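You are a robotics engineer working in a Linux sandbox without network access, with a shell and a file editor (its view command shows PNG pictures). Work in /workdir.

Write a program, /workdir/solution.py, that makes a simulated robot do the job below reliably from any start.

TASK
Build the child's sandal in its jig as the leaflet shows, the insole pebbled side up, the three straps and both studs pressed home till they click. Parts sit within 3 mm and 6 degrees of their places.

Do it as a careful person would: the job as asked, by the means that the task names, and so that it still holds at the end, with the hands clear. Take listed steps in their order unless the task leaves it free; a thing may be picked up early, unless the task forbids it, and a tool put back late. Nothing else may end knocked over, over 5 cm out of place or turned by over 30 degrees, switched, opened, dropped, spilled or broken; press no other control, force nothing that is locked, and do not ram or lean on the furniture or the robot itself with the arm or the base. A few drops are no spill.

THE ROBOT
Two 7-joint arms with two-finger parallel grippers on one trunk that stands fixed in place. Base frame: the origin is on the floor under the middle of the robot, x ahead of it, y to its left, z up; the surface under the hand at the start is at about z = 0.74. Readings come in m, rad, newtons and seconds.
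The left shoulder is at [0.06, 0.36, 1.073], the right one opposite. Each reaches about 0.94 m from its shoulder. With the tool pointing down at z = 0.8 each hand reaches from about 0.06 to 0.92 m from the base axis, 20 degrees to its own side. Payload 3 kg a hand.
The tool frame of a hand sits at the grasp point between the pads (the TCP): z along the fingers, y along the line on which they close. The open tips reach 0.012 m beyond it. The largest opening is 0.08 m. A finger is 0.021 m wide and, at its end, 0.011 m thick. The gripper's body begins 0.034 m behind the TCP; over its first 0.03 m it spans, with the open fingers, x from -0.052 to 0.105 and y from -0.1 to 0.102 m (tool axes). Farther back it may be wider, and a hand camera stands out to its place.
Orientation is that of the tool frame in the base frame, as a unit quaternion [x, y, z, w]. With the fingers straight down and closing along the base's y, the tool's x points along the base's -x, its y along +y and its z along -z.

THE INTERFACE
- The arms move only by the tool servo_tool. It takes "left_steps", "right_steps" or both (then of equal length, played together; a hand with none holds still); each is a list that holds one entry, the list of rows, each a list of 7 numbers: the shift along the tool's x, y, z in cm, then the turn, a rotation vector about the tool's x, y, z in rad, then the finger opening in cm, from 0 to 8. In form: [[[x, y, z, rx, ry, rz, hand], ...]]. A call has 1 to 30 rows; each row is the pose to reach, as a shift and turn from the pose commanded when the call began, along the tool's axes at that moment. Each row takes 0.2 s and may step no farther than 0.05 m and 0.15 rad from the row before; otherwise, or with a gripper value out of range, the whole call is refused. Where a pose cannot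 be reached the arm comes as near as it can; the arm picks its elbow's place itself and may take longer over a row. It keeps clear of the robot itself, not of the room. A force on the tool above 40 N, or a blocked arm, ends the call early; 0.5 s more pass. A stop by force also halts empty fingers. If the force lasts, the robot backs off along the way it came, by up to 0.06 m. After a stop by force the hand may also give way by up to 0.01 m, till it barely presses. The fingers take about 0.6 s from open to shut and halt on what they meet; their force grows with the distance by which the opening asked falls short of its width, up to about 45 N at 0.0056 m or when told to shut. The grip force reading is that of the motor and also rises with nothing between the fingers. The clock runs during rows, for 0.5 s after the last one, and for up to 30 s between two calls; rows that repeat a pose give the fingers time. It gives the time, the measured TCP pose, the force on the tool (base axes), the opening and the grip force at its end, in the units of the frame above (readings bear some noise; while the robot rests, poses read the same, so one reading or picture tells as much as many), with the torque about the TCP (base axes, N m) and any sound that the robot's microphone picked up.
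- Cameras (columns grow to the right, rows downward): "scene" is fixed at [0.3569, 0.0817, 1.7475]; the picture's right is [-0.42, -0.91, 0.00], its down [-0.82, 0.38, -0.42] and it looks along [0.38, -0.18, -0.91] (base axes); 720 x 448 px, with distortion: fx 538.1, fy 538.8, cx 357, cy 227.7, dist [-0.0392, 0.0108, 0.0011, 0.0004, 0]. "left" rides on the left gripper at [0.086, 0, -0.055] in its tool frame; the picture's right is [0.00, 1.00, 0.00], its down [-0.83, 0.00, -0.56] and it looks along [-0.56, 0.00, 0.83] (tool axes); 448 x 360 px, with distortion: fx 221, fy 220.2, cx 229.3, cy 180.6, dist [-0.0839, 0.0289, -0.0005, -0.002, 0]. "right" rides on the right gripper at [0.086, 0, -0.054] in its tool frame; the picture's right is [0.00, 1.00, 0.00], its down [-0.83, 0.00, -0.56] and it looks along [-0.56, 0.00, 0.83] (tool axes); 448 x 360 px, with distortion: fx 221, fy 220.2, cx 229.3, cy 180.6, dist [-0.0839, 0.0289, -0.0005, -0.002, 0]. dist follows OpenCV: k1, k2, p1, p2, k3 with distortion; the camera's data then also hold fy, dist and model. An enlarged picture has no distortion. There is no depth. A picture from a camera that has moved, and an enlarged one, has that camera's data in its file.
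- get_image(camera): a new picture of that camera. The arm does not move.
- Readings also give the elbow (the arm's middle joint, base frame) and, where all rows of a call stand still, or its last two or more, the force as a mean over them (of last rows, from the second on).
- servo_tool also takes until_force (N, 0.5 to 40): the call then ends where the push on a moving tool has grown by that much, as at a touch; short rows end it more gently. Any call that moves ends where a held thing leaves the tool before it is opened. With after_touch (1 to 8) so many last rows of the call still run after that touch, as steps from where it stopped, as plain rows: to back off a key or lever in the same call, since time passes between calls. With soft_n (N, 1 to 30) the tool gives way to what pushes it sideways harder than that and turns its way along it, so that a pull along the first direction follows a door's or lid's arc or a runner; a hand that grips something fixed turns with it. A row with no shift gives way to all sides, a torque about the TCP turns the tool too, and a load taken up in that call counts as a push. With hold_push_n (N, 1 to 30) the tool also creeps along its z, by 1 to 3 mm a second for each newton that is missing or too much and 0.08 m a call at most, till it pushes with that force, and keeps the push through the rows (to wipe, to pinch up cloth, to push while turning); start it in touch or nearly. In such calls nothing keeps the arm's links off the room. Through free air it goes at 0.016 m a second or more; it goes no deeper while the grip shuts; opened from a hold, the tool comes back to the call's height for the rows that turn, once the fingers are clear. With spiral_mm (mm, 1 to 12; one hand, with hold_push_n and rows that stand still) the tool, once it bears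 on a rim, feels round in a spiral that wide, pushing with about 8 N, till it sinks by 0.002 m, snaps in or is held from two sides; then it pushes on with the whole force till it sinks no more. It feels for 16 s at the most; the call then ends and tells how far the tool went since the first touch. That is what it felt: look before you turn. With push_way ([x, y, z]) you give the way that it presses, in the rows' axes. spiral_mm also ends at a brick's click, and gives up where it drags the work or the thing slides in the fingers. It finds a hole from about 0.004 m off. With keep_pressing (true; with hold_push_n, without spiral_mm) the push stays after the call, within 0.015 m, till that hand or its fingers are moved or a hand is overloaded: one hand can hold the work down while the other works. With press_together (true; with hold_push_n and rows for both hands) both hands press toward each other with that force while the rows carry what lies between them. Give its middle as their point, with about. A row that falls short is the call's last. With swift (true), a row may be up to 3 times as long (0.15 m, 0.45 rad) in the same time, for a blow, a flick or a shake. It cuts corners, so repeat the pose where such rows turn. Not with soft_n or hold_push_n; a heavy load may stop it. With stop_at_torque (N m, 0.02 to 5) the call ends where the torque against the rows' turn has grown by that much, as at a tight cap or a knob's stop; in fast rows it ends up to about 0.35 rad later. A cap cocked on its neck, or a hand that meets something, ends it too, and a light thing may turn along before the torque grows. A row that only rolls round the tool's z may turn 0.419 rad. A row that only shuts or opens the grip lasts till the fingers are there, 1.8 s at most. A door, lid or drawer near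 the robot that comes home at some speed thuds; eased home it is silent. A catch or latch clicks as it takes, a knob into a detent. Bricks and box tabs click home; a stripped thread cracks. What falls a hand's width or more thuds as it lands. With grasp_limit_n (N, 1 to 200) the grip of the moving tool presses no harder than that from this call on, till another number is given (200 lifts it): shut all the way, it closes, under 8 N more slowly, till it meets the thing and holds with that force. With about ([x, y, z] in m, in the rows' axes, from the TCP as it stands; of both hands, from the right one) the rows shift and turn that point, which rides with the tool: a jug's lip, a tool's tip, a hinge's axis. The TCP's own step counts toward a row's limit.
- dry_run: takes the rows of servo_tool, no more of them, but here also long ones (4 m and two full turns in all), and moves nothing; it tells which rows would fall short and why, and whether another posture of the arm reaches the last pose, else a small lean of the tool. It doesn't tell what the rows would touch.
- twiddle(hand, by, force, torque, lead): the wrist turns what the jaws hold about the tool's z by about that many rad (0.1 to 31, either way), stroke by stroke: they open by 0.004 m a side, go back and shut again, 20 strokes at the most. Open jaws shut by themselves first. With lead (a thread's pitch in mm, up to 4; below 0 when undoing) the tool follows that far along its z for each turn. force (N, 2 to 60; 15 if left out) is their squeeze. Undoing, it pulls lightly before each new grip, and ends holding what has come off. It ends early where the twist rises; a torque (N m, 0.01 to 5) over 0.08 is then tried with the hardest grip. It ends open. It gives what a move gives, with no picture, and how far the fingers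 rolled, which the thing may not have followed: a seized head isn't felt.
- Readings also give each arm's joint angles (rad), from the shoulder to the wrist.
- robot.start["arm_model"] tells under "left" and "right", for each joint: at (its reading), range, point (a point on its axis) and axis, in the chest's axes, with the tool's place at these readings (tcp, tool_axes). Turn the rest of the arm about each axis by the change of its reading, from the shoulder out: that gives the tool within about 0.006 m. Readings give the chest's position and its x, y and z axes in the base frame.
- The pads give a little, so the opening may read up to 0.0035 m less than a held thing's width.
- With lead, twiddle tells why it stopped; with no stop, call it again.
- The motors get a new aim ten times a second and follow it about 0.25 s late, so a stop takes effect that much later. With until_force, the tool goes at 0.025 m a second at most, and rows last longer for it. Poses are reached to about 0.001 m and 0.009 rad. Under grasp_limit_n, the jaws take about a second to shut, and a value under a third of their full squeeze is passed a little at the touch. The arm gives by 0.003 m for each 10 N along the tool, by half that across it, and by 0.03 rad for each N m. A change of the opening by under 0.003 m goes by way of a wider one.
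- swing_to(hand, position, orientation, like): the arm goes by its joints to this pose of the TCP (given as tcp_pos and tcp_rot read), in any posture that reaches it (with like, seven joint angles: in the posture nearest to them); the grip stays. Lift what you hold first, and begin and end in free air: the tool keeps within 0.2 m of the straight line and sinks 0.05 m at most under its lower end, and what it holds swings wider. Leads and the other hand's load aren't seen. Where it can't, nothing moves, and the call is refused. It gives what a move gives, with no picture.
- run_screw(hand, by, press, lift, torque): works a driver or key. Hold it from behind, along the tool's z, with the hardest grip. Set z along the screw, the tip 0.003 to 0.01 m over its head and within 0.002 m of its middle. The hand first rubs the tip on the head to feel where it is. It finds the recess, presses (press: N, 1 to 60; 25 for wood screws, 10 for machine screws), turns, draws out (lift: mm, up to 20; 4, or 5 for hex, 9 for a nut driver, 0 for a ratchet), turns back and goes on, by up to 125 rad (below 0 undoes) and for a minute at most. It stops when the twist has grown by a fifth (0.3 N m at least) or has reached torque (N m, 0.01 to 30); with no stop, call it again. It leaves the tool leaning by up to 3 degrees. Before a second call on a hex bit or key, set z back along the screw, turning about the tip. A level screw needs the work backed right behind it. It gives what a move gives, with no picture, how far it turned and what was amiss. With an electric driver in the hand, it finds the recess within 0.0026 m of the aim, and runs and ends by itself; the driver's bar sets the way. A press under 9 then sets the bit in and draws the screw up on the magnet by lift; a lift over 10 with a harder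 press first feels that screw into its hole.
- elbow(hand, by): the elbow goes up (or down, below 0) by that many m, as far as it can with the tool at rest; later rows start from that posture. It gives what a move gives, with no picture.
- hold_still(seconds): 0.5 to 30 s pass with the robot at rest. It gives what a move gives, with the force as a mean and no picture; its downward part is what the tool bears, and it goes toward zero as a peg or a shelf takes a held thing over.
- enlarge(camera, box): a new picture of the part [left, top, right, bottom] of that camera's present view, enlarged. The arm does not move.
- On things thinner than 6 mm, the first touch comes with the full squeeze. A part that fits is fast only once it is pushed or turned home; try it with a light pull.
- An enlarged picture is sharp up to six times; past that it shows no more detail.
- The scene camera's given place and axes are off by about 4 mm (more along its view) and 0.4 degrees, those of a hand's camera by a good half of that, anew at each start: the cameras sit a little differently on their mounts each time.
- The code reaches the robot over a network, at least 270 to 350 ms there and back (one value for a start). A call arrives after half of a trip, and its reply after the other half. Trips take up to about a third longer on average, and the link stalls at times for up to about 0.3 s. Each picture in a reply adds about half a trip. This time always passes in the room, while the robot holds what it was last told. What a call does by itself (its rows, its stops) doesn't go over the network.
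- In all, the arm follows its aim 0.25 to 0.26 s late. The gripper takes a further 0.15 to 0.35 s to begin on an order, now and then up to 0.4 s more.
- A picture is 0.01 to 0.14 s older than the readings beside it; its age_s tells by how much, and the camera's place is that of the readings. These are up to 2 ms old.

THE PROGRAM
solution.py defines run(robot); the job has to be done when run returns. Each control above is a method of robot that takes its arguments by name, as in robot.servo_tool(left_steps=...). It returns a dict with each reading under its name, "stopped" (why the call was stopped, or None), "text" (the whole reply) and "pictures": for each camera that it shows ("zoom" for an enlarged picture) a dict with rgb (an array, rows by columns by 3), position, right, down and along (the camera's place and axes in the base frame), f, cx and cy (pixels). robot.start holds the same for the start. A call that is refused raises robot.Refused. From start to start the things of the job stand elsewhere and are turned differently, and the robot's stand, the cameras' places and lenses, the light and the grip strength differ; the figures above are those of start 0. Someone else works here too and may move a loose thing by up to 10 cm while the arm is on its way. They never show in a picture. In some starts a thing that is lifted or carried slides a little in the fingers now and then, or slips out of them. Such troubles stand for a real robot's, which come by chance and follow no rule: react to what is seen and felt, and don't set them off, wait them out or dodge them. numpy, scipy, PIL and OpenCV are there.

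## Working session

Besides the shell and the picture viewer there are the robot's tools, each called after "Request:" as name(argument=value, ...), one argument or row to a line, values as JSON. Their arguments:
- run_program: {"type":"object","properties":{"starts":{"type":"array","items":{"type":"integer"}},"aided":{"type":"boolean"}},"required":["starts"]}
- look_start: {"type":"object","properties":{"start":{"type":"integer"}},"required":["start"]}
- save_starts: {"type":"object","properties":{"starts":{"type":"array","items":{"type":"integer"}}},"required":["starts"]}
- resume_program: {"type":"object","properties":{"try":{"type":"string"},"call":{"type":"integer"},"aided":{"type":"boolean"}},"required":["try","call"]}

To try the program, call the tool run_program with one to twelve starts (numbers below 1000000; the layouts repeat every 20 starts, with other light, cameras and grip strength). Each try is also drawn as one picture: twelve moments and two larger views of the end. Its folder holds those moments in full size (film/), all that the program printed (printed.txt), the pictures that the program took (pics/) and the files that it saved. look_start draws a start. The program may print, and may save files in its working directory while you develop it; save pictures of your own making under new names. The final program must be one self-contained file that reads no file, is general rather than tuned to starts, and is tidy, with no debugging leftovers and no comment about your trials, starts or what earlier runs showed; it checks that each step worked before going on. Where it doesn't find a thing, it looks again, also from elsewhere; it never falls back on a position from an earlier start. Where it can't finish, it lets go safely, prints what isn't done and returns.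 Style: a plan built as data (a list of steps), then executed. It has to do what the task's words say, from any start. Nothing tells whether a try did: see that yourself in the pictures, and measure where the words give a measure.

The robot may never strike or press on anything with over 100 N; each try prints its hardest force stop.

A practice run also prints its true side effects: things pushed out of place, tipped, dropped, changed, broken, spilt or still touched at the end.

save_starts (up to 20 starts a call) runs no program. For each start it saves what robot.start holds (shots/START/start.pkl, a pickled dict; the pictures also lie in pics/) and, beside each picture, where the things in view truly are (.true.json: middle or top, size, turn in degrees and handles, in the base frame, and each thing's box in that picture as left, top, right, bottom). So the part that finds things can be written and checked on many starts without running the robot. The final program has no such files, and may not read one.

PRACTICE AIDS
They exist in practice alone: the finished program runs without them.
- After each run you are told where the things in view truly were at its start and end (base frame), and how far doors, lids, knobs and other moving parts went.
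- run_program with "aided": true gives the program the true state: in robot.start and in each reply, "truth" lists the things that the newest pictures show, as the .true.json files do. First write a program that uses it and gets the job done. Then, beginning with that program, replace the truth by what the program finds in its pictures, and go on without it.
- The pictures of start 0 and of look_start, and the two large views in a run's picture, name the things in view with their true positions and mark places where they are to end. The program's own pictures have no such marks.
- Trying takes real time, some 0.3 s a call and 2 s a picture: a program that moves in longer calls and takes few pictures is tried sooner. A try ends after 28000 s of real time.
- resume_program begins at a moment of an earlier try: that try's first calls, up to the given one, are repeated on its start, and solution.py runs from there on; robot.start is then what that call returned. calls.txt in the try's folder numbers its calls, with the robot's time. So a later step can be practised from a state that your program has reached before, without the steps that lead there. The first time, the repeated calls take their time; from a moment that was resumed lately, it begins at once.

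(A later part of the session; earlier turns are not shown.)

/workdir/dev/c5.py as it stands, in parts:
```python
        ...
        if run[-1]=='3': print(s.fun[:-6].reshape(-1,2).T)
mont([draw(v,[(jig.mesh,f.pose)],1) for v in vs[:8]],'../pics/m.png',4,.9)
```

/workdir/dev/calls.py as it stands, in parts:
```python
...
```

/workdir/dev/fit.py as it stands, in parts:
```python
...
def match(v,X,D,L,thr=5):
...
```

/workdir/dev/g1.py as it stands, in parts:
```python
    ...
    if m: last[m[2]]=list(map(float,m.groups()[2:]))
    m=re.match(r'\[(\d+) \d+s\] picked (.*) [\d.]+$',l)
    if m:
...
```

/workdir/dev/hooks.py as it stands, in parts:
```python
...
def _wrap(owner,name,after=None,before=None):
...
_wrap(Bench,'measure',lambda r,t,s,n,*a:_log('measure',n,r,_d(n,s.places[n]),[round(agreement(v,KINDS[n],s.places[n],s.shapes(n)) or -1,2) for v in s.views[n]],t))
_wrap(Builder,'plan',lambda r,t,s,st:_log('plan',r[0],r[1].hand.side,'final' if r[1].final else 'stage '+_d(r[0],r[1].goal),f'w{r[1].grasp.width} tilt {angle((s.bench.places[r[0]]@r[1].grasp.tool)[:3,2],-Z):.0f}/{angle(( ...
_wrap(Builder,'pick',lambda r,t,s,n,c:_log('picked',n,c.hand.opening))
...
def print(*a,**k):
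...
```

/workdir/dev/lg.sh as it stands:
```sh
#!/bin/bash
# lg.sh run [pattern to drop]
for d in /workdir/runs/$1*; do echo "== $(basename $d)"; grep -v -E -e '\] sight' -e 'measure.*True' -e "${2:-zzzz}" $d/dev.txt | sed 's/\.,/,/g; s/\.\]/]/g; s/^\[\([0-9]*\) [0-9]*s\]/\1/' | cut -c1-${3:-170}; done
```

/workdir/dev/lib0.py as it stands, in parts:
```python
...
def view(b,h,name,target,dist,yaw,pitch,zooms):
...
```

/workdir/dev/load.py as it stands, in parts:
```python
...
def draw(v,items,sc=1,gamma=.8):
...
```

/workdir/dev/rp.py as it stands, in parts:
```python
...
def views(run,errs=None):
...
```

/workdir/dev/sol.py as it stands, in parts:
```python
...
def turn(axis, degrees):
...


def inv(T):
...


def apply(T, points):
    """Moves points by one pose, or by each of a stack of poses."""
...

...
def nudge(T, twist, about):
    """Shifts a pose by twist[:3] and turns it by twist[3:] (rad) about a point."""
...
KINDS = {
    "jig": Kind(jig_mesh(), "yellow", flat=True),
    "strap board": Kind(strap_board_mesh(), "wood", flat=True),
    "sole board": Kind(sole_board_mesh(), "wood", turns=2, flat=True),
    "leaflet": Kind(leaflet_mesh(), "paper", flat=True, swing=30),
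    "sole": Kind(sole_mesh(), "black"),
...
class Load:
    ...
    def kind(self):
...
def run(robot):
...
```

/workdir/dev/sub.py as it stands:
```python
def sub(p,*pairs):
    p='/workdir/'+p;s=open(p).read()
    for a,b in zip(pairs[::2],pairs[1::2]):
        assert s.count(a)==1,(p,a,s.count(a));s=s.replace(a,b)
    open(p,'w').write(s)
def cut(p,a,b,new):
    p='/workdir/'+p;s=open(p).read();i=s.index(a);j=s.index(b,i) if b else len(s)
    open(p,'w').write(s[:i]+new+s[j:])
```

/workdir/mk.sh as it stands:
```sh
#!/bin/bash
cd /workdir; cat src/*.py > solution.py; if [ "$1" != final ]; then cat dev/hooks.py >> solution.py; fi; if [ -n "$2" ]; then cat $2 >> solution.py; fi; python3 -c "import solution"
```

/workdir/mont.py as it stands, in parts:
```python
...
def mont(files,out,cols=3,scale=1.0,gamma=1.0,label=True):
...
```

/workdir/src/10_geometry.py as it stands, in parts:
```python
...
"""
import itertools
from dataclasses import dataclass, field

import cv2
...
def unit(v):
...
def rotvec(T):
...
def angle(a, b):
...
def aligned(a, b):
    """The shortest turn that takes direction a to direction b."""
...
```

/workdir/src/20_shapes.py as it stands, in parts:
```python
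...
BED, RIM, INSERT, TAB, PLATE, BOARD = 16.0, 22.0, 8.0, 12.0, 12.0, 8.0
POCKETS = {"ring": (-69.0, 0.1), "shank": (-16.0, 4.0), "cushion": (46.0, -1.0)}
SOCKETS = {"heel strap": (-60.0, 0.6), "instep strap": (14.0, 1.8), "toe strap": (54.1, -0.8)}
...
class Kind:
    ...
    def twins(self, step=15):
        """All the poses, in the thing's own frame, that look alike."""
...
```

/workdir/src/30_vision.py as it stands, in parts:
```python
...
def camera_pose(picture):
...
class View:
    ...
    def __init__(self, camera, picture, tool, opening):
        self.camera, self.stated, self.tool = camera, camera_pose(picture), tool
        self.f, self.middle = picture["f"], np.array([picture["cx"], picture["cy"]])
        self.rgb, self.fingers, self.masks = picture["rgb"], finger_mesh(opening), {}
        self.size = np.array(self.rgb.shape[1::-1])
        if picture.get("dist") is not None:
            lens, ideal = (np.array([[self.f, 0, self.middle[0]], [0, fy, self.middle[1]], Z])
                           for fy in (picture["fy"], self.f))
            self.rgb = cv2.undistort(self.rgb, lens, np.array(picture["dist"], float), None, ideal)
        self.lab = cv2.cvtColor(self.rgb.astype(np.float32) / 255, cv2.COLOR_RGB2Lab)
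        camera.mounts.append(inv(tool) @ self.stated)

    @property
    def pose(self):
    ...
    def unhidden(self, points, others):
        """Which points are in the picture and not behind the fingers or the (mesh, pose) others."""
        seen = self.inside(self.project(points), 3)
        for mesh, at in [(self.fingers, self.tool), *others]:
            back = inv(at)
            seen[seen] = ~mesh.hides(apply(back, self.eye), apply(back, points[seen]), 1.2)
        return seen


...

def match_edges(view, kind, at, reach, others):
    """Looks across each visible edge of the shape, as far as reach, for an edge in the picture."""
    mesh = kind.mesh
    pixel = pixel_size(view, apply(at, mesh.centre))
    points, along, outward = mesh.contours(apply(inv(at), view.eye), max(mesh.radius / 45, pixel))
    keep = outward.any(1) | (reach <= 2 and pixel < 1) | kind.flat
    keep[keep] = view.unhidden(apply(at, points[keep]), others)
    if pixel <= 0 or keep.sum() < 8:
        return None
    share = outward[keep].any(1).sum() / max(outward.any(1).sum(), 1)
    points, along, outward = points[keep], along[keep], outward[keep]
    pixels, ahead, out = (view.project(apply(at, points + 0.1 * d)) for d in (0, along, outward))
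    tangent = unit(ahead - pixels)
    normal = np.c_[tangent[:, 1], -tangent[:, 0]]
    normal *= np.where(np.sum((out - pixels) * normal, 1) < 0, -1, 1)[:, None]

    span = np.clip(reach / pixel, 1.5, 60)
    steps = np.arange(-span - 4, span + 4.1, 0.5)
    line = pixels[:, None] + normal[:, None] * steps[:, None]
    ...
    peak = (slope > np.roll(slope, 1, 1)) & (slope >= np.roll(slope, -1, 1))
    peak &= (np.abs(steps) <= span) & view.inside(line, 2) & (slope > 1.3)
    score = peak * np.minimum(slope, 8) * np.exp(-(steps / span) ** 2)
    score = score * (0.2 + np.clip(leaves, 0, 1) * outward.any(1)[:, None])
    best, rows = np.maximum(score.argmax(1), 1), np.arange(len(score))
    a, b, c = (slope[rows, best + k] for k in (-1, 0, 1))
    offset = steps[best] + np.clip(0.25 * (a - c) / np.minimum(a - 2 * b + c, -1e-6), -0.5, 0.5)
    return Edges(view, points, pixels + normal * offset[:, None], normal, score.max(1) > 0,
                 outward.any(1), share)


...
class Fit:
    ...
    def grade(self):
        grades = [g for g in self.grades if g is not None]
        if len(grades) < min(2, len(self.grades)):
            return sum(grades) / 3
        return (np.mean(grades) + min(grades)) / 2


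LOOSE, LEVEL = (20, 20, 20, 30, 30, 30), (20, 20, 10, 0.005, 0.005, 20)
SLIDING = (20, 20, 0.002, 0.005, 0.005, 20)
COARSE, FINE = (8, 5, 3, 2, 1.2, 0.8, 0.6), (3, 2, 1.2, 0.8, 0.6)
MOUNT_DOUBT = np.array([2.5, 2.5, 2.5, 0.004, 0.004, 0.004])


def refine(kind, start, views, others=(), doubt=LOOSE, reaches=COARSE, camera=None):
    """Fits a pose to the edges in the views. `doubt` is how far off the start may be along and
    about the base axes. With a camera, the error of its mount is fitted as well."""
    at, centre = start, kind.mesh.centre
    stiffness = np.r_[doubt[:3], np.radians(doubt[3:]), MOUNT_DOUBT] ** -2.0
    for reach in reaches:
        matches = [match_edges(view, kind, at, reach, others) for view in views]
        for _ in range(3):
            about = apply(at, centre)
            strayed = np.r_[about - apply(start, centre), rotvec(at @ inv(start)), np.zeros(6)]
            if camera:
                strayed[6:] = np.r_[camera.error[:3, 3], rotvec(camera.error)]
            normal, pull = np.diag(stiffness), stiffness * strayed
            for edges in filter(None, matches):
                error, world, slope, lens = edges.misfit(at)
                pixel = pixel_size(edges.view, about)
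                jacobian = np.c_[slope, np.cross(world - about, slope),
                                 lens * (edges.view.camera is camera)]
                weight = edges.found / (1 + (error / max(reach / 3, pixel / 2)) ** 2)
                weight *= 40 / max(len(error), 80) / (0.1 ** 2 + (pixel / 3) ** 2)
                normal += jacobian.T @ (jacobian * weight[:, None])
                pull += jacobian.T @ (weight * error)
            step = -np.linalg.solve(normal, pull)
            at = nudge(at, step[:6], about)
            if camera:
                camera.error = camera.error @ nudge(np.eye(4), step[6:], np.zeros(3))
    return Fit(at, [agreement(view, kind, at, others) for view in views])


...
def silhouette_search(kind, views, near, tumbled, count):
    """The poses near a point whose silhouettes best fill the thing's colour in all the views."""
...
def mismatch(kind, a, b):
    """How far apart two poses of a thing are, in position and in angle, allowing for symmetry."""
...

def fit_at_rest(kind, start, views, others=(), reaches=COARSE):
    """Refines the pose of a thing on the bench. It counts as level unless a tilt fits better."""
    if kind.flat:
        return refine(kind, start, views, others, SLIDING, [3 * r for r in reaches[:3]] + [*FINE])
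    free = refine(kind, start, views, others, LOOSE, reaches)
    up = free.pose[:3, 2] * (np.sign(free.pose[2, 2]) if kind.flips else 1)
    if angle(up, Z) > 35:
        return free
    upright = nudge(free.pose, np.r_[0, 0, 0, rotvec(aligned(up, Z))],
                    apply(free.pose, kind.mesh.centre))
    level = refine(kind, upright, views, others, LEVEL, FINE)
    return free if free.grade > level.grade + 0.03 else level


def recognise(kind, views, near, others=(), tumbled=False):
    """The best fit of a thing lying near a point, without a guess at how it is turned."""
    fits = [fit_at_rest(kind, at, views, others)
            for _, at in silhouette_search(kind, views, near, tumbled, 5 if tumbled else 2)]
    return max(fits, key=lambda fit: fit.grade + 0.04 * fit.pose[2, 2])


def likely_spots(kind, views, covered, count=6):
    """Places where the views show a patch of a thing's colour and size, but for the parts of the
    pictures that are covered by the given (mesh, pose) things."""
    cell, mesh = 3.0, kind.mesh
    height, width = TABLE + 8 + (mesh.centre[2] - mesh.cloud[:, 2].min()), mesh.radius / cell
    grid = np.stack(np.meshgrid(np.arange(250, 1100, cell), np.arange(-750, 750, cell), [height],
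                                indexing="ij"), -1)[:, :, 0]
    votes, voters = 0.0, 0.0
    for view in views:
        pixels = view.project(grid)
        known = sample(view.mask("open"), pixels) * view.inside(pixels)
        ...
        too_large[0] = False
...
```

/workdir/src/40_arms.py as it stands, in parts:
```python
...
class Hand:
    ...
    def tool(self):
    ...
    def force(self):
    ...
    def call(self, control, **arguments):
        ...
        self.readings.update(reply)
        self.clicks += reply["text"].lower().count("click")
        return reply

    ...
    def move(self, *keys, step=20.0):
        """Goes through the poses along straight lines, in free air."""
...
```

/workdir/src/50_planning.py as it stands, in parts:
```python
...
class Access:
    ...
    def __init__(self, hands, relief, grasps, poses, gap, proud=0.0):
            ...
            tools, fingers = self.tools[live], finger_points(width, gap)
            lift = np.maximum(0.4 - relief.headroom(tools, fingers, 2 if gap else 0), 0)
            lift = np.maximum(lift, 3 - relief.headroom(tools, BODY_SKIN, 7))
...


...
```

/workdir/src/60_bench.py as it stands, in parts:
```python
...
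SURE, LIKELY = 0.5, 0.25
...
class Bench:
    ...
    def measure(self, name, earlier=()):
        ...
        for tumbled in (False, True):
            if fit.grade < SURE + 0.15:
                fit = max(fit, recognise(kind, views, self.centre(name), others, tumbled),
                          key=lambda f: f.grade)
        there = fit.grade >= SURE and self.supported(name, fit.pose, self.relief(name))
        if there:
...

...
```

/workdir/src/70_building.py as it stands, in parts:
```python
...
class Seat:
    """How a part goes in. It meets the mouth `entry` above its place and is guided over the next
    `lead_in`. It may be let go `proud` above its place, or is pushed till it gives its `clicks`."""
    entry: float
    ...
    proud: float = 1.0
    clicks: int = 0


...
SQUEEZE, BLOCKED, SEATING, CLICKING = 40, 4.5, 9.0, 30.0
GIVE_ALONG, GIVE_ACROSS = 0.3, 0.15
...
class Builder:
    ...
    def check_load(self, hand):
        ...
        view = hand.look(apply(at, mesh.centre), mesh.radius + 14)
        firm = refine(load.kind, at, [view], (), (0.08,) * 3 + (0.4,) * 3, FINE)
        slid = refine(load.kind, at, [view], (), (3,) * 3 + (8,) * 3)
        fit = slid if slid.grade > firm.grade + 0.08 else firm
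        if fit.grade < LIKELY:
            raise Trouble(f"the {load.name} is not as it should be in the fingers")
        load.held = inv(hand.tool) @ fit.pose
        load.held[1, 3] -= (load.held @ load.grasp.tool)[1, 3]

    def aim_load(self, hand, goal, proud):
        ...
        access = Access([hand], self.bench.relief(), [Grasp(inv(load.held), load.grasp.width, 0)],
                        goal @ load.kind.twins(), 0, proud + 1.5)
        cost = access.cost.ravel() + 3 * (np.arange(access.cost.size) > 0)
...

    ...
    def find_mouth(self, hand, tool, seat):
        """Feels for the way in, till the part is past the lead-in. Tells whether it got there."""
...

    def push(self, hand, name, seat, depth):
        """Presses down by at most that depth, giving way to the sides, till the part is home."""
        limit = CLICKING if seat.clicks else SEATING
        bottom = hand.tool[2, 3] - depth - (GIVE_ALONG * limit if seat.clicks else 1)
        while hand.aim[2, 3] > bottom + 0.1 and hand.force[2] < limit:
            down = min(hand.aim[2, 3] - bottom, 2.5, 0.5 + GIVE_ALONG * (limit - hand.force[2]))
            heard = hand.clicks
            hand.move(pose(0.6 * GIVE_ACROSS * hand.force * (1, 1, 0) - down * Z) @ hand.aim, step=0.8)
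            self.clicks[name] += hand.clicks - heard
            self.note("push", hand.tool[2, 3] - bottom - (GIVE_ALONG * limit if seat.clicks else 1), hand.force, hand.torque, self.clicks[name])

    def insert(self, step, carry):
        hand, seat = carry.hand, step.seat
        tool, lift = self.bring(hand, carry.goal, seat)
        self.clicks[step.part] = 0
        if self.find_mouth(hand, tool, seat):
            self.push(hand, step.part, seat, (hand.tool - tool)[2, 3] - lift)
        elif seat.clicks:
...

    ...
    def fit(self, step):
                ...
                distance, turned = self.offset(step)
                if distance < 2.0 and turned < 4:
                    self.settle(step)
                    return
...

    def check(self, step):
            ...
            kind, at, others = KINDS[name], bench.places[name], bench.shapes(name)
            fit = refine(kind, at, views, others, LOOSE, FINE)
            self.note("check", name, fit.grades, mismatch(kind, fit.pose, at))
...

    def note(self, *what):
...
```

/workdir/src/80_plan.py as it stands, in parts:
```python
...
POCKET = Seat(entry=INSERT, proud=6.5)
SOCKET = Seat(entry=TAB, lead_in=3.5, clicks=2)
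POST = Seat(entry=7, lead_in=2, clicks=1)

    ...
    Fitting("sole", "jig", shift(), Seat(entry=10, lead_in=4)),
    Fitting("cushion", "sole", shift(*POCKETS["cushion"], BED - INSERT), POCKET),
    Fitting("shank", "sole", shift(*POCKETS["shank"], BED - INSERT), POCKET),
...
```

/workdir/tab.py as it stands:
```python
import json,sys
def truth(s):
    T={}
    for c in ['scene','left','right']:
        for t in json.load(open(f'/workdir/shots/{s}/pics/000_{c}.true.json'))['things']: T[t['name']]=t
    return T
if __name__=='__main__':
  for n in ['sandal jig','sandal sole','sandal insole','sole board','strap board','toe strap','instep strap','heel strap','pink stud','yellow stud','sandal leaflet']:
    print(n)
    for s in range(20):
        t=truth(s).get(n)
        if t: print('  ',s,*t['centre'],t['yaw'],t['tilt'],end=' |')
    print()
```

```bash
cd /workdir/dev; cat > ed.py <<'E'
from sub import *
sub('src/30_vision.py',
'''        self.camera, self.stated, self.tool = camera, camera_pose(picture), tool
''','''        self.camera, self.stated = camera, camera_pose(picture)
        camera.mounts.append(inv(tool) @ self.stated)
        self.tool = self.stated @ inv(camera.stated_mount)
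''',
'''cv2.COLOR_RGB2Lab)
        camera.mounts.append(inv(tool) @ self.stated)
''','''cv2.COLOR_RGB2Lab)
''',
'''def match_edges(view, kind, at, reach, others):''','''def match_edges(view, kind, at, reach, others, creases=True):''',
'''    keep = outward.any(1) | (reach <= 2 and pixel < 1) | kind.flat
''','''    keep = outward.any(1) | (creases and pixel < 1) | kind.flat
''',
'''reaches=COARSE, camera=None):''','''reaches=COARSE, camera=None, creases=2):''',
'''match_edges(view, kind, at, reach, others) for view in views]''','''match_edges(view, kind, at, reach, others, reach <= creases) for view in views]''')
E
python3 ed.py; cat > g2.py <<'E'
from load import *
from rp import *
import re
np.set_printoptions(precision=2,suppress=True,linewidth=200)
rng=np.random.default_rng(0);S={}
for run in('014_start2','014_start3'):
  V,c=views(run);seen={}
  for l in open(glob.glob(f'../runs/{run}*')[0]+'/dev.txt'):
    m=re.match(r'\[(\d+) \d+s\] measure (.*) True \(([-\d.]+),([-\d.]+),([-\d.]+)\) y([-\d.]+) t([\d.]+)',l)
    if not m: continue
    n=int(m[1]);name=m[2];p=list(map(float,m.groups()[2:]));k=KINDS[name]
    if name=='shank' and run[-1]=='3': p[3]=0;p[4]=0;p[2]=760.2
    if p[4]>1 or seen.get(name,0)>=(3 if name=='shank' else 1): continue
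    seen[name]=seen.get(name,0)+1
    vs=[V[j] for j in sorted(V) if j<=n][-2:]
    at=pose(p[:3])@turn(Z,p[3])@pose(-k.mesh.centre);ref=refine(k,at,vs,(),LEVEL,FINE[1:]);out=[]
    for cr in(2,9):
      for dbt in(LOOSE,LEVEL):
        ok=0;rng=np.random.default_rng(1)
        for t in range(4):
            st=nudge(ref.pose,np.r_[rng.normal(0,2.2,3),0,0,rng.normal(0,.07)],apply(at,k.mesh.centre))
            f=refine(k,st,vs,(),dbt,creases=cr);d=mismatch(k,f.pose,ref.pose);ok+=d[0]<.7 and d[1]<3
        out.append(int(ok))
    print(run,n,name,round(ref.grade,2),out,flush=True)
E
time python3 g2.py
```

```text
014_start2 57 sole 0.77 [4, 4, 4, 4]
014_start2 91 cushion 0.86 [4, 4, 4, 4]
014_start2 120 shank 0.89 [0, 4, 4, 4]
014_start2 149 shank 0.59 [0, 4, 4, 4]
014_start2 153 ring 0.8 [4, 4, 4, 4]
014_start2 209 core 0.77 [4, 4, 4, 4]
014_start2 267 insole 0.88 [4, 4, 4, 4]
014_start2 297 toe strap 0.67 [4, 4, 4, 4]
014_start2 336 instep strap 0.75 [4, 4, 4, 4]
014_start2 374 heel strap 0.8 [4, 4, 4, 4]
014_start2 412 pink stud 0.78 [4, 4, 4, 4]
014_start2 447 yellow stud 0.85 [4, 4, 4, 4]
014_start3 56 sole 0.74 [4, 4, 4, 4]
014_start3 90 cushion 0.79 [4, 4, 4, 4]
014_start3 120 shank 0.81 [1, 4, 4, 4]
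014_start3 146 shank 0.83 [0, 4, 4, 4]
014_start3 150 toe strap 0.7 [4, 4, 4, 4]
014_start3 154 shank 0.82 [1, 4, 4, 4]
real	1m34.435s
user	2m6.900s
sys	0m3.157s
```

```bash
cd /workdir/dev; sed -i 's/rng.normal(0,2.2,3),0,0,rng.normal(0,.07)/rng.normal(0,4,3),rng.normal(0,.15,3)/; s/for dbt in(LOOSE,LEVEL)/for dbt in(LOOSE,)/; s/range(4)/range(6)/' g2.py; export OMP_NUM_THREADS=1 OPENBLAS_NUM_THREADS=1; time python3 g2.py | cut -c11- | tr '\n' ';'
```

```text
 57 sole 0.77 [2, 2]; 91 cushion 0.86 [6, 6]; 120 shank 0.89 [1, 5]; 149 shank 0.59 [0, 4]; 153 ring 0.8 [4, 4]; 209 core 0.77 [4, 4]; 267 insole 0.88 [4, 3]; 297 toe strap 0.67 [4, 4]; 336 instep strap 0.75 [4, 3]; 374 heel strap 0.8 [4, 4]; 412 pink stud 0.78 [4, 4]; 447 yellow stud 0.85 [4, 6]; 56 sole 0.74 [2, 3]; 90 cushion 0.79 [6, 6]; 120 shank 0.81 [1, 5]; 146 shank 0.83 [1, 5]; 150 toe strap 0.7 [4, 4]; 154 shank 0.82 [2, 5];
real	1m19.009s
user	1m16.024s
sys	0m3.081s
```

```bash
cd /workdir/dev; grep -h SOUND ../runs/014_start2/dev.txt | head -3; cat > ed.py <<'E'
from sub import *
sub('src/30_vision.py',
'''def match_edges(view, kind, at, reach, others, creases=True):''','''def match_edges(view, kind, at, reach, others):''',
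'''    keep = outward.any(1) | (creases and pixel < 1) | kind.flat
    keep[keep] = view.unhidden(apply(at, points[keep]), others)
''','''    wanted = outward.any(1) | (pixel < 1) | kind.flat
    keep = wanted.copy()
    keep[keep] = view.unhidden(apply(at, points[keep]), others)
''',
'''    share = outward[keep].any(1).sum() / max(outward.any(1).sum(), 1)
''','',
'''outward.any(1), share)''','''outward.any(1), keep.sum() / wanted.sum())''',
'''reaches=COARSE, camera=None, creases=2):''','''reaches=COARSE, camera=None):''',
'''match_edges(view, kind, at, reach, others, reach <= creases) for view in views]''','''match_edges(view, kind, at, reach, others) for view in views]''',
'''apply(back, points[seen]), 1.2)''','''apply(back, points[seen]), 2.2)''',
'''        return (np.mean(grades) + min(grades)) / 2
''','''        return (np.mean(grades) + min(grades)) / 2

    @property
    def level(self):
        return abs(self.pose[2, 2]) > 0.9999

    @property
    def merit(self):
        """The grade, with a bonus for lying level and right side up."""
        return self.grade + 0.04 * self.level + 0.02 * self.pose[2, 2]
''')
cut('src/30_vision.py','def fit_at_rest','def likely_spots','''def fit_at_rest(kind, start, views, others=(), reaches=COARSE):
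    """Refines the pose of a thing on the bench. It counts as level unless a tilt fits better."""
    if kind.flat:
        return refine(kind, start, views, others, SLIDING, [3 * r for r in reaches[:3]] + [*FINE])
    fit = refine(kind, start, views, others, LOOSE, reaches)
    for at, steps in ((fit.pose, FINE), (start, reaches)):
        up = at[:3, 2] * (np.sign(at[2, 2]) if kind.flips else 1)
        if angle(up, Z) < 35 and not fit.level:
            upright = nudge(at, np.r_[0, 0, 0, rotvec(aligned(up, Z))], apply(at, kind.mesh.centre))
            fit = best_of(fit, refine(kind, upright, views, others, LEVEL, steps))
    return fit


def best_of(*fits):
    return max(fits, key=lambda fit: fit.merit)


def recognise(kind, views, near, others=(), tumbled=False):
    """The best fit of a thing lying near a point, without a guess at how it is turned."""
    starts = silhouette_search(kind, views, near, tumbled, 5 if tumbled else 2)
    return best_of(*(fit_at_rest(kind, at, views, others) for _, at in starts))


''')
sub('src/60_bench.py','''            if fit.grade < SURE + 0.15:
                fit = max(fit, recognise(kind, views, self.centre(name), others, tumbled),
                          key=lambda f: f.grade)
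''','''            if fit.grade < SURE + 0.15 or not (fit.level or tumbled):
                fit = best_of(fit, recognise(kind, views, self.centre(name), others, tumbled))
''')
sub('src/40_arms.py','''        self.clicks += reply["text"].lower().count("click")
''','''        self.clicks += len(re.findall(r"heard:.*(?:snap|click)", reply["text"]))
''')
sub('src/10_geometry.py','import itertools\nfrom dataclasses import dataclass, field','import itertools\nimport re\nfrom dataclasses import dataclass')
sub('src/50_planning.py','2 if gap else 0','2 if gap > 0 else 0')
sub('src/70_building.py',
'''        firm = refine(load.kind, at, [view], (), (0.08,) * 3 + (0.4,) * 3, FINE)
        slid = refine(load.kind, at, [view], (), (3,) * 3 + (8,) * 3)
        fit = slid if slid.grade > firm.grade + 0.08 else firm
''','''        at = view.tool @ load.held
        fit = refine(load.kind, at, [view], (), (0.08,) * 3 + (0.15,) * 3, FINE)
        slid = refine(load.kind, at, [view], (), (3,) * 3 + (8,) * 3)
        centre = apply(at, mesh.centre)
        aside = np.cross(apply(slid.pose, mesh.centre) - centre, unit(centre - view.eye))
        turned = mismatch(load.kind, slid.pose, at)[1]
        self.note("hold", fit.grade, slid.grade, np.linalg.norm(aside), turned)
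        if slid.grade > fit.grade + 0.08 and (np.linalg.norm(aside) > 2 or turned > 4):
            fit = slid
''',
'''        load.held = inv(hand.tool) @ fit.pose
''','''        load.held = inv(view.tool) @ fit.pose
''',
'goal @ load.kind.twins(), 0, proud + 1.5)','goal @ load.kind.twins(), -1.5, proud + 1.5)',
'''`lead_in`. It may be let go `proud` above its place, or is pushed till it gives its `clicks`."""''','''`lead_in`. It may be let go `proud` above its place, or is pushed till it `clicks`."""''',
'    clicks: int = 0\n','    clicks: bool = False\n',
'''                if distance < 2.0 and turned < 4:
''','''                fast = self.clicks[step.part] or not step.seat.clicks or presses > 1
                if distance < 2.0 and turned < 4 and fast:
''',
'fit = refine(kind, at, views, others, LOOSE, FINE)','fit = fit_at_rest(kind, at, views, others, FINE)')
cut('src/70_building.py','    def push(','    def insert(','''    def push(self, hand, name, seat, depth):
        """Presses down by that depth and a little more, giving way to the sides. Stops at a firm
        push; for a part that has yet to click, at a hard one."""
        bottom = hand.tool[2, 3] - depth - (2 if seat.clicks else 0.6)
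        for _ in range(14):
            limit = CLICKING if seat.clicks and not self.clicks[name] else SEATING
            if hand.tool[2, 3] < bottom or hand.force[2] > limit:
                break
            down = min(2.5, hand.tool[2, 3] - bottom + 0.5, 0.5 + GIVE_ALONG * (limit - hand.force[2]))
            heard = hand.clicks
            hand.move(pose(0.6 * GIVE_ACROSS * hand.force * (1, 1, 0) - down * Z) @ hand.aim, step=0.8)
            self.clicks[name] += hand.clicks - heard
            self.note("push", hand.tool[2, 3] - bottom, hand.force, hand.torque, self.clicks[name])

''')
sub('src/70_building.py','''        self.clicks[step.part] = 0
        if self.find_mouth(hand, tool, seat):
''','''        heard = hand.clicks
        inside = self.find_mouth(hand, tool, seat)
        self.clicks[step.part] = hand.clicks - heard
        if inside:
''')
sub('src/80_plan.py','clicks=2','clicks=True','clicks=1','clicks=True')
s=open('../src/80_plan.py').read().replace('BED - INSERT)','POCKET_FLOOR)');open('../src/80_plan.py','w').write(s)
sub('src/20_shapes.py','POCKETS = {','POCKET_FLOOR = 7.7\nPOCKETS = {')
sub('dev/hooks.py',"_wrap(Builder,'plan',","""_MF=[]
def _meas(s,n,*a):
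    if not _MF: _MF.append(open('meas.pkl','wb'))
    _pk.dump((_ST['n'],n,dict(s.places)),_MF[0]);_MF[0].flush()
_wrap(Bench,'measure',None,_meas)
_wrap(Builder,'plan',""")
E
python3 ed.py; cd ..; ./mk.sh
```

```text
[319 622s] SOUND heard: snap
[358 695s] SOUND heard: snap
[396 760s] SOUND heard: snap
```

Request:
run_program(
  starts=[3,4,6,9,11,12],
  aided=true,
)

```text
start 3: the program ran to its end; ended at 1108 s after 512 calls; force stops 0; side effects: sa core on the floor; picture: runs/015_start3/film.png
truly, at the start (base frame, m): sandal jig middle [0.615, 0.015, 0.751], turned -90.0 degrees; sandal sole middle [0.605, 0.184, 0.769], turned -88.0 degrees; heel ring middle [0.51, -0.295, 0.76], turned -90.0 degrees; heel core middle [0.5, -0.235, 0.76], turned -90.0 degrees; shank middle [0.59, -0.295, 0.76], turned -90.0 degrees; ball cushion middle [0.667, -0.29, 0.76], turned -90.0 degrees; sandal insole middle [0.601, 0.309, 0.762], turned -88.0 degrees; toe strap middle [0.614, -0.375, 0.766], turned 148.0 degrees; instep strap middle [0.908, -0.324, 0.774], turned 149.0 degrees; heel strap middle [0.601, -0.186, 0.76], turned -11.0 degrees; pink stud middle [0.695, -0.383, 0.746], turned 144.0 degrees; yellow stud middle [0.498, -0.394, 0.746], turned -137.0 degrees; sole board middle [0.603, 0.244, 0.749], turned -88.0 degrees; strap board middle [0.615, -0.205, 0.766], turned -90.0 degrees
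truly, at the end (base frame, m): sandal jig middle [0.615, 0.015, 0.751], turned -90.0 degrees; sandal sole middle [0.614, 0.015, 0.763], turned -90.0 degrees; heel ring middle [0.545, 0.016, 0.764], turned -13.0 degrees; shank middle [0.598, 0.019, 0.764], turned -90.0 degrees; ball cushion middle [0.66, 0.014, 0.764], turned -90.0 degrees; sandal insole middle [0.601, 0.308, 0.762], turned -88.0 degrees; toe strap middle [0.614, -0.375, 0.766], turned 148.0 degrees; instep strap middle [0.908, -0.324, 0.774], turned 149.0 degrees; heel strap middle [0.6, -0.186, 0.76], turned -11.0 degrees; pink stud middle [0.695, -0.383, 0.746], turned 144.0 degrees; yellow stud middle [0.498, -0.394, 0.746], turned -137.0 degrees; yellow-banded insole pair middle [0.494, 0.619, 0.749], turned -177.0 degrees; yellow duster middle [0.6, -0.574, 0.754]; green-banded insole pair middle [0.588, 0.62, 0.749], turned 178.0 degrees; orange-banded insole pair middle [0.682, 0.619, 0.749], turned -178.0 degrees; sample label middle [0.783, 0.605, 0.815], turned -90.0 degrees
core: the core has slid too far in the fingers; looking again.
core: the core is nowhere in sight; looking again.
core: the core is nowhere in sight; looking again.
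core: the core is nowhere in sight; looking again.
core: the core is nowhere in sight; looking again.
core: the core is nowhere in sight; looking again.
core: the core is nowhere in sight; looking again.
core: the core is nowhere in sight; looking again.
core: the core is nowhere in sight; looking again.
Stopped, because the core would not go in. Not done: core, insole, toe strap, instep strap, heel strap, pink stud, yellow stud.

start 4: the program ran to its end; ended at 1360 s after 580 calls; force stops 0; side effects: none; picture: runs/015_start4/film.png
truly, at the start (base frame, m): sandal jig middle [0.665, 0.015, 0.751], turned -90.0 degrees; sandal sole middle [0.685, 0.179, 0.769], turned -91.0 degrees; heel ring middle [0.56, -0.295, 0.76], turned -90.0 degrees; heel core middle [0.55, -0.235, 0.76], turned -90.0 degrees; shank middle [0.64, -0.295, 0.76], turned -90.0 degrees; ball cushion middle [0.717, -0.29, 0.76], turned -90.0 degrees; sandal insole middle [0.688, 0.304, 0.762], turned -91.0 degrees; toe strap middle [0.922, -0.291, 0.766], turned 156.0 degrees; instep strap middle [0.689, -0.221, 0.782], turned 28.0 degrees; heel strap middle [0.581, -0.132, 0.778], turned -46.0 degrees; pink stud middle [0.521, -0.38, 0.746], turned 104.0 degrees; yellow stud middle [0.648, -0.349, 0.746], turned 119.0 degrees; strap board middle [0.665, -0.205, 0.766], turned -90.0 degrees; sole board middle [0.686, 0.239, 0.749], turned -91.0 degrees
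truly, at the end (base frame, m): sandal jig middle [0.665, 0.015, 0.751], turned -90.0 degrees; sandal sole middle [0.665, 0.015, 0.763], turned -90.0 degrees; heel ring middle [0.596, 0.016, 0.764], turned 11.0 degrees; heel core middle [0.55, -0.235, 0.76], turned -90.0 degrees; shank middle [0.649, 0.019, 0.764], turned -90.0 degrees; ball cushion middle [0.711, 0.015, 0.764], turned -90.0 degrees; sandal insole middle [0.688, 0.304, 0.762], turned -91.0 degrees; toe strap middle [0.922, -0.291, 0.766], turned 156.0 degrees; instep strap middle [0.689, -0.221, 0.782], turned 28.0 degrees; heel strap middle [0.581, -0.132, 0.778], turned -46.0 degrees; pink stud middle [0.521, -0.38, 0.746], turned 104.0 degrees; yellow stud middle [0.648, -0.349, 0.746], turned 119.0 degrees; yellow-banded insole pair middle [0.544, 0.62, 0.749], turned -177.0 degrees; green-banded insole pair middle [0.638, 0.62, 0.749], turned 178.0 degrees; yellow duster middle [0.651, -0.574, 0.754]; orange-banded insole pair middle [0.732, 0.62, 0.749], turned -178.0 degrees
ring: the ring is nowhere in sight; looking again.
ring: the ring is nowhere in sight; looking again.
ring: the ring is nowhere in sight; looking again.
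ring: the ring is nowhere in sight; looking again.
ring: the ring is nowhere in sight; looking again.
ring: the ring is nowhere in sight; looking again.
ring: the ring is nowhere in sight; looking again.
ring: the ring is nowhere in sight; looking again.
Stopped, because the ring would not go in. Not done: ring, core, insole, toe strap, instep strap, heel strap, pink stud, yellow stud.

start 6: the program ran to its end; ended at 540 s after 273 calls; force stops 1, the hardest at 40 N; side effects: none; picture: runs/015_start6/film.png
truly, at the start (base frame, m): sandal jig middle [0.615, 0.015, 0.751], turned -90.0 degrees; sandal sole middle [0.599, 0.177, 0.769], turned -87.0 degrees; heel ring middle [0.505, -0.305, 0.76], turned -88.0 degrees; heel core middle [0.493, -0.246, 0.76], turned -88.0 degrees; shank middle [0.585, -0.302, 0.76], turned -88.0 degrees; ball cushion middle [0.662, -0.294, 0.76], turned -88.0 degrees; sandal insole middle [0.594, 0.302, 0.762], turned -87.0 degrees; toe strap middle [0.708, -0.125, 0.774], turned 16.0 degrees; instep strap middle [0.647, -0.217, 0.782], turned 173.0 degrees; heel strap middle [0.678, -0.411, 0.752], turned 3.0 degrees; pink stud middle [0.804, -0.313, 0.746], turned -16.0 degrees; yellow stud middle [0.569, -0.166, 0.754], turned -121.0 degrees; strap board middle [0.607, -0.211, 0.766], turned -88.0 degrees; yellow duster middle [0.601, -0.574, 0.754]; sole board middle [0.597, 0.238, 0.749], turned -87.0 degrees; green buffing cloth middle [0.765, -0.582, 0.762]
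truly, at the end (base frame, m): sandal jig middle [0.615, 0.015, 0.751], turned -90.0 degrees; sandal sole middle [0.615, 0.014, 0.763], turned -91.0 degrees; heel ring middle [0.546, 0.017, 0.764], turned 74.0 degrees; heel core middle [0.554, -0.075, 0.749], turned -154.0 degrees; shank middle [0.599, 0.02, 0.764], turned -91.0 degrees; ball cushion middle [0.66, 0.013, 0.764], turned -92.0 degrees; sandal insole middle [0.594, 0.302, 0.762], turned -87.0 degrees; toe strap middle [0.707, -0.125, 0.774], turned 16.0 degrees; instep strap middle [0.647, -0.217, 0.782], turned 173.0 degrees; heel strap middle [0.678, -0.411, 0.752], turned 3.0 degrees; pink stud middle [0.804, -0.313, 0.746], turned -16.0 degrees; yellow stud middle [0.569, -0.166, 0.754], turned -121.0 degrees; yellow-banded insole pair middle [0.494, 0.62, 0.749], turned -177.0 degrees; yellow duster middle [0.601, -0.574, 0.754]; green-banded insole pair middle [0.588, 0.62, 0.749], turned 178.0 degrees; orange-banded insole pair middle [0.682, 0.62, 0.749], turned -178.0 degrees
core: the left hand was stopped (stopped (left hand): the held thing left the tool; the commanded pose is now the measured one); looking again.
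core: no hand can take the core to its place; looking again.
core: no hand can take the core to its place; looking again.
core: no hand can take the core to its place; looking again.
core: no hand can take the core to its place; looking again.
core: no hand can take the core to its place; looking again.
core: no hand can take the core to its place; looking again.
core: no hand can take the core to its place; looking again.
core: no hand can take the core to its place; looking again.
Stopped, because the core would not go in. Not done: core, insole, toe strap, instep strap, heel strap, pink stud, yellow stud.

start 9: the program ran to its end; ended at 948 s after 509 calls; force stops 0; side effects: none; picture: runs/015_start9/film.png
truly, at the start (base frame, m): sandal jig middle [0.715, -0.085, 0.751], turned -90.0 degrees; sandal sole middle [0.741, 0.098, 0.769], turned -95.0 degrees; heel ring middle [0.61, -0.395, 0.76], turned -90.0 degrees; heel core middle [0.6, -0.335, 0.76], turned -90.0 degrees; shank middle [0.69, -0.395, 0.76], turned -90.0 degrees; ball cushion middle [0.767, -0.39, 0.76], turned -90.0 degrees; sandal insole middle [0.675, 0.209, 0.762], turned -86.0 degrees; toe strap middle [0.722, -0.199, 0.774], turned 17.0 degrees; instep strap middle [0.744, -0.279, 0.782], turned -139.0 degrees; heel strap middle [0.614, -0.215, 0.766], turned 95.0 degrees; pink stud middle [0.634, -0.459, 0.746], turned -151.0 degrees; yellow stud middle [0.809, -0.32, 0.754], turned -5.0 degrees; strap board middle [0.715, -0.305, 0.766], turned -90.0 degrees; sole board middle [0.679, 0.145, 0.749], turned -86.0 degrees; yellow duster middle [0.701, -0.674, 0.754]
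truly, at the end (base frame, m): sandal jig middle [0.715, -0.085, 0.751], turned -90.0 degrees; sandal sole middle [0.714, -0.085, 0.763], turned -90.0 degrees; ball cushion middle [0.76, -0.086, 0.764], turned -89.0 degrees; sandal insole middle [0.713, -0.085, 0.772], turned -89.0 degrees; toe strap middle [0.768, -0.085, 0.788], turned 90.0 degrees; instep strap middle [0.728, -0.083, 0.796], turned -90.0 degrees; heel strap middle [0.635, -0.084, 0.791], turned -90.0 degrees; pink stud middle [0.768, -0.085, 0.814], turned 151.0 degrees; yellow stud middle [0.728, -0.083, 0.83], turned -89.0 degrees; yellow-banded insole pair middle [0.594, 0.52, 0.749], turned -177.0 degrees; green-banded insole pair middle [0.688, 0.52, 0.749], turned 178.0 degrees; yellow duster middle [0.701, -0.674, 0.754]
truly, parts that move: sample box right inner wall turns from 90 (shut) to 0 (open) degrees: 0 at the start, 0 to 0 on the way, 0 at the end
The sandal is built.

start 11: the program ran to its end; ended at 2022 s after 794 calls; force stops 0; side effects: none; picture: runs/015_start11/film.png
truly, at the start (base frame, m): sandal jig middle [0.715, 0.065, 0.751], turned -90.0 degrees; sandal sole middle [0.686, 0.224, 0.769], turned 90.0 degrees; heel ring middle [0.61, -0.245, 0.76], turned -90.0 degrees; heel core middle [0.6, -0.185, 0.76], turned -90.0 degrees; shank middle [0.69, -0.245, 0.76], turned -90.0 degrees; ball cushion middle [0.767, -0.24, 0.76], turned -90.0 degrees; sandal insole middle [0.732, 0.35, 0.762], turned -93.0 degrees; toe strap middle [0.86, -0.339, 0.766], turned -31.0 degrees; instep strap middle [0.71, -0.141, 0.782], turned -68.0 degrees; heel strap middle [0.637, -0.065, 0.763], turned 146.0 degrees; pink stud middle [0.804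, -0.05, 0.754], turned 136.0 degrees; yellow stud middle [0.725, -0.31, 0.746], turned 111.0 degrees; strap board middle [0.715, -0.155, 0.766], turned -90.0 degrees; sole board middle [0.729, 0.285, 0.749], turned -93.0 degrees; yellow duster middle [0.701, -0.524, 0.754]; green buffing cloth middle [0.865, -0.532, 0.762]
truly, at the end (base frame, m): sandal jig middle [0.715, 0.065, 0.751], turned -90.0 degrees; sandal sole middle [0.715, 0.065, 0.763], turned -90.0 degrees; heel ring middle [0.645, 0.065, 0.764], turned -148.0 degrees; heel core middle [0.645, 0.065, 0.764], turned 151.0 degrees; shank middle [0.699, 0.069, 0.764], turned -90.0 degrees; ball cushion middle [0.761, 0.064, 0.764], turned -90.0 degrees; sandal insole middle [0.732, 0.349, 0.762], turned -93.0 degrees; toe strap middle [0.86, -0.339, 0.766], turned -31.0 degrees; instep strap middle [0.71, -0.141, 0.782], turned -68.0 degrees; heel strap middle [0.637, -0.065, 0.763], turned 146.0 degrees; pink stud middle [0.804, -0.05, 0.754], turned 136.0 degrees; yellow stud middle [0.725, -0.31, 0.746], turned 111.0 degrees; yellow-banded insole pair middle [0.594, 0.67, 0.749], turned -177.0 degrees; yellow duster middle [0.701, -0.524, 0.754]; green-banded insole pair middle [0.688, 0.67, 0.749], turned 178.0 degrees
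truly, parts that move: sample box right inner wall turns from 90 (shut) to 0 (open) degrees: 0 at the start, 0 to 0 on the way, 0 at the end
shank: the shank is nowhere in sight; looking again.
shank: the shank is nowhere in sight; looking again.
shank: the shank is nowhere in sight; looking again.
shank: the shank is nowhere in sight; looking again.
shank: the shank is nowhere in sight; looking again.
shank: the shank is nowhere in sight; looking again.
shank: no hand can take the shank to its place; looking again.
shank: the shank is nowhere in sight; looking again.
shank: the shank is nowhere in sight; looking again.
Stopped, because the shank would not go in. Not done: shank, insole, toe strap, instep strap, heel strap, pink stud, yellow stud.

start 12: the program ran to its end; ended at 1008 s after 523 calls; force stops 0; side effects: none; picture: runs/015_start12/film.png
truly, at the start (base frame, m): sandal jig middle [0.615, -0.035, 0.751], turned -90.0 degrees; sandal sole middle [0.654, 0.123, 0.769], turned -92.0 degrees; heel ring middle [0.506, -0.342, 0.76], turned -90.0 degrees; heel core middle [0.496, -0.282, 0.76], turned -90.0 degrees; shank middle [0.586, -0.342, 0.76], turned -90.0 degrees; ball cushion middle [0.663, -0.338, 0.76], turned -90.0 degrees; sandal insole middle [0.657, 0.248, 0.762], turned -92.0 degrees; toe strap middle [0.651, -0.225, 0.774], turned -66.0 degrees; instep strap middle [0.733, -0.419, 0.774], turned -176.0 degrees; heel strap middle [0.502, -0.426, 0.752], turned 112.0 degrees; pink stud middle [0.58, -0.216, 0.754], turned 101.0 degrees; yellow stud middle [0.767, -0.323, 0.752], turned -175.0 degrees; strap board middle [0.611, -0.252, 0.766], turned -90.0 degrees; yellow duster middle [0.601, -0.624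, 0.754]; sole board middle [0.655, 0.184, 0.749], turned -92.0 degrees; green buffing cloth middle [0.765, -0.632, 0.762]
truly, at the end (base frame, m): sandal jig middle [0.615, -0.035, 0.751], turned -90.0 degrees; sandal sole middle [0.614, -0.036, 0.763], turned -90.0 degrees; heel core middle [0.545, -0.036, 0.764], turned -162.0 degrees; shank middle [0.598, -0.031, 0.764], turned -90.0 degrees; ball cushion middle [0.66, -0.037, 0.764], turned 91.0 degrees; sandal insole middle [0.613, -0.035, 0.772], turned -90.0 degrees; toe strap middle [0.668, -0.036, 0.788], turned -89.0 degrees; instep strap middle [0.628, -0.033, 0.796], turned -90.0 degrees; heel strap middle [0.535, -0.035, 0.791], turned -90.0 degrees; pink stud middle [0.668, -0.036, 0.814], turned 100.0 degrees; yellow stud middle [0.628, -0.033, 0.83], turned -26.0 degrees; yellow-banded insole pair middle [0.494, 0.57, 0.749], turned -177.0 degrees; green-banded insole pair middle [0.588, 0.57, 0.749], turned 178.0 degrees; yellow duster middle [0.601, -0.624, 0.754]; sample box right inner wall middle [0.589, 0.753, 0.741], turned to 0.0 degrees (shut 90.0, open 0.0); orange-banded insole pair middle [0.682, 0.57, 0.749], turned -178.0 degrees
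truly, parts that move: sample box right inner wall turns from 90 (shut) to 0 (open) degrees: 0 at the start, 0 to 0 on the way, 0 at the end
cushion: the right hand was stopped (stopped (right hand): the held thing left the tool; the commanded pose is now the measured one); looking again.
core: the left hand was stopped (stopped (left hand): the held thing left the tool; the commanded pose is now the measured one); looking again.
The sandal is built.
```

```bash
cd /workdir; for s in 3 6; do dev/lg.sh 015_start$s 'mouth|push|offset|DONE|nowhere|no hand' 150 | awk '$1>140 || NR==1' | head -24; done; tail -qn1 runs/015*/dev.txt
```

```text
== 015_start3
141 hold 0.59 0.59 0.39 0.32
141 load shift [-0,-0,0] rot [0.1,0.1,0] open 14.70
157 plan ring right final w31.1 tilt 0/0 0.31
164 picked ring 29.00
169 hold 0.66 0.77 0.92 0.18
169 load shift [-0.5,-0.1,-0.5] rot [-0.1,0.2,0] open 29.00
171 hold 0.73 0.81 0.52 0.32
171 load shift [-0.1,-0,-0] rot [0,0.1,0] open 29.00
196 plan core left final w17 tilt 1/0 0.27
204 picked core 15.30
209 hold 0.60 0.73 1.49 52.16
209 load shift [-3.2,-2.6,1.1] rot [6.5,-51.8,9.9] open 15.30
209 PRINT core: the core has slid too far in the fingers; looking again.
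214 REFUSED swing_to it found no way there; nothing moved
219 felt 6 at [-45.2,39,14.7] [1.5,0.1,2.6]
221 SOUND heard: thud, thud
231 measure core False (453.5,-194.7,779.0) y16.1 t7.2 [-1, -1] 3.46
235 measure core False (453.5,-194.7,779.0) y16.1 t7.2 [-1, -1] 2.55
511 PRINT Stopped, because the core would not go in. Not done: core, insole, toe strap, instep strap, heel strap, pink stud, yellow stud.
512 END real 946.16 cpu 194.17
== 015_start6
147 picked shank 14.70
152 hold 0.56 0.72 1.08 0.42
152 load shift [0,0.1,0.1] rot [0.1,0.1,0.4] open 14.70
154 hold 0.40 0.53 0.88 0.55
154 load shift [0,-0,0.1] rot [0.1,0.2,0.3] open 14.70
165 STOP stopped in row 2 (right hand): the force on the tool passed its limit at 40 N (the readings are from after the stop); the commanded pose is n
176 plan ring right final w31.1 tilt 1/0 0.33
183 picked ring 29.00
187 hold 0.52 0.78 1.12 0.34
187 load shift [0.3,-0.6,0.4] rot [0,-0.3,-0] open 29.10
189 hold 0.54 0.80 1.01 0.49
189 load shift [0.2,-0,0.2] rot [0.2,-0,0] open 29.10
215 plan core left final w17 tilt 0/0 0.50
223 picked core 15.50
225 STOP stopped (left hand): the held thing left the tool; the commanded pose is now the measured one
225 PRINT core: the left hand was stopped (stopped (left hand): the held thing left the tool; the commanded pose is now the measured one); looking aga
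231 measure core False (546.1,15.9,759.8) y-90.0 t0.3 [-1, -1] 2.37
236 measure core False (546.1,15.9,759.8) y-90.0 t0.3 [-1, -1] 2.14
272 PRINT Stopped, because the core would not go in. Not done: core, insole, toe strap, instep strap, heel strap, pink stud, yellow stud.
273 END real 562.76 cpu 130.78
[794 2022s] END real 1903.95 cpu 603.89
[523 1008s] END real 995.62 cpu 165.07
[512 1107s] END real 946.16 cpu 194.17
[580 1360s] END real 1222.99 cpu 324.82
[273 540s] END real 562.76 cpu 130.78
[509 948s] END real 976.58 cpu 173.14
```

```bash
cd /workdir/dev; for s in 3 6 9 11 12; do grep -A4 'picked core' ../runs/015_start$s/dev.txt | grep -v mouth | sed 's/\[\([0-9]*\) [0-9]*s\]/\1/' | cut -c1-70 | tr '\n' '|'; echo; done; cat > g3.py <<'E'
from load import *
from rp import *
import re
ims=[]
for run in sys.argv[2:]:
  V,c=views(run)
  for l in open(glob.glob(f'../runs/{run}*')[0]+'/dev.txt'):
    m=re.match(r'\[(\d+) \d+s\] picked '+sys.argv[1],l)
    if m:
        n=int(m[1]);j=[j for j in V if n<j<n+9][:1]
        for j in j:
            im=draw(V[j],[],1,.6);cv2.putText(im,f'{run} {j}',(5,20),0,.6,(0,255,255),2);ims.append(im)
mont(ims,'../pics/m.png',4,.9)
E
python3 g3.py core 015_start3 015_start6 015_start9 015_start11 015_start12; python3 calls.py 015_start6 219 226 | cut -c1-140
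```

```text
204 picked core 15.30|209 hold 0.60 0.73 1.49 52.16|209 load shift [-3.2,-2.6,1.1] rot [6.5,-51.8,9.9] open 15.30|209 PRINT core: the core has slid too far in the fingers; looking agai|214 REFUSED swing_to it found no way there; nothing moved|
223 picked core 15.50|225 STOP stopped (left hand): the held thing left the tool; the comman|225 PRINT core: the left hand was stopped (stopped (left hand): the he|231 measure core False (546.1,15.9,759.8) y-90.0 t0.3 [-1, -1] 2.37|236 measure core False (546.1,15.9,759.8) y-90.0 t0.3 [-1, -1] 2.14|
258 picked core 15.60|263 hold 0.76 0.94 0.44 0.80|263 load shift [0.1,-0.1,0.3] rot [0.,0.1,0.] open 15.60|265 hold 0.79 0.94 0.38 1.15|265 load shift [-0.,0.,0.1] rot [-0.,0.1,0.] open 15.60|
246 picked core 15.50|251 hold 0.70 0.35 1.10 23.00|251 load shift [-0.6,0.1,-0.8] rot [-0.,0.2,-0.] open 15.50|253 hold 0.82 0.94 0.18 1.17|253 load shift [-0.1,0.,-0.] rot [-0.,0.,0.] open 15.50|
235 picked core 15.50|237 STOP stopped (left hand): the held thing left the tool; the comman|237 PRINT core: the left hand was stopped (stopped (left hand): the he|243 measure core False (549.0,-57.6,760.8) y-41.7 t0.4 [-1, -1] 5.16|248 measure core False (549.0,-57.6,760.8) y-41.7 t0.4 [-1, -1] 3.94|--|263 picked core 15.40|268 hold 0.68 0.94 0.98 3.42|268 load shift [-0.4,0.2,-0.5] rot [0.2,0.,-0.] open 15.40|270 hold 0.73 0.93 0.41 3.42|270 load shift [-0.1,-0.,-0.1] rot [0.2,0.1,-0.] open 15.40|
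219 enlarge [188, 144, 270, 210]
220 423 l 11 [-0.   0.  52.9 -0.   0.   0.  25. ] -> [ 490.6 -246.   785. ] [ 0.4 -0.3 -0.8] 25.7 until_force=8 
221 426 l 9 [-0.  0. 12. -0.  0.  0. 25.] -> [ 491.1 -244.8  771.9] [ 0.  -0.1  0.4] 25.7 until_force=6 
222 427 l 2 [ 0. -0.  0.  0.  0.  0.  0.] -> [ 491.  -244.8  772. ] [-0.1  0.3  0.2] 15.5 grasp_limit_n=40 
223 429 l 4 [  0.  -0. -15.   0.   0.   0.   0.] -> [ 491.3 -245.4  787.9] [-0.5 -0.4  0.3] 15.5 
224 430 l 2 [  0.   -0.  -31.5   0.    0.    0.    0. ] -> [ 490.9 -244.8  818. ] [-0.1 -0.1 -0.4] 15.5 
225 swing_to {'hand': 'left', 'like': [0.5994349861728354, 0.5559492846336853, 0.014925201914037392, 2.0406328543572725, -0.0204418579772353
226 435 l 1 [ -0.    0.  -14.8   0.    0.    0.    0. ] -> [546.2  16.2 837. ] [ 0.4  0.4 -0.6] 0.0 
```

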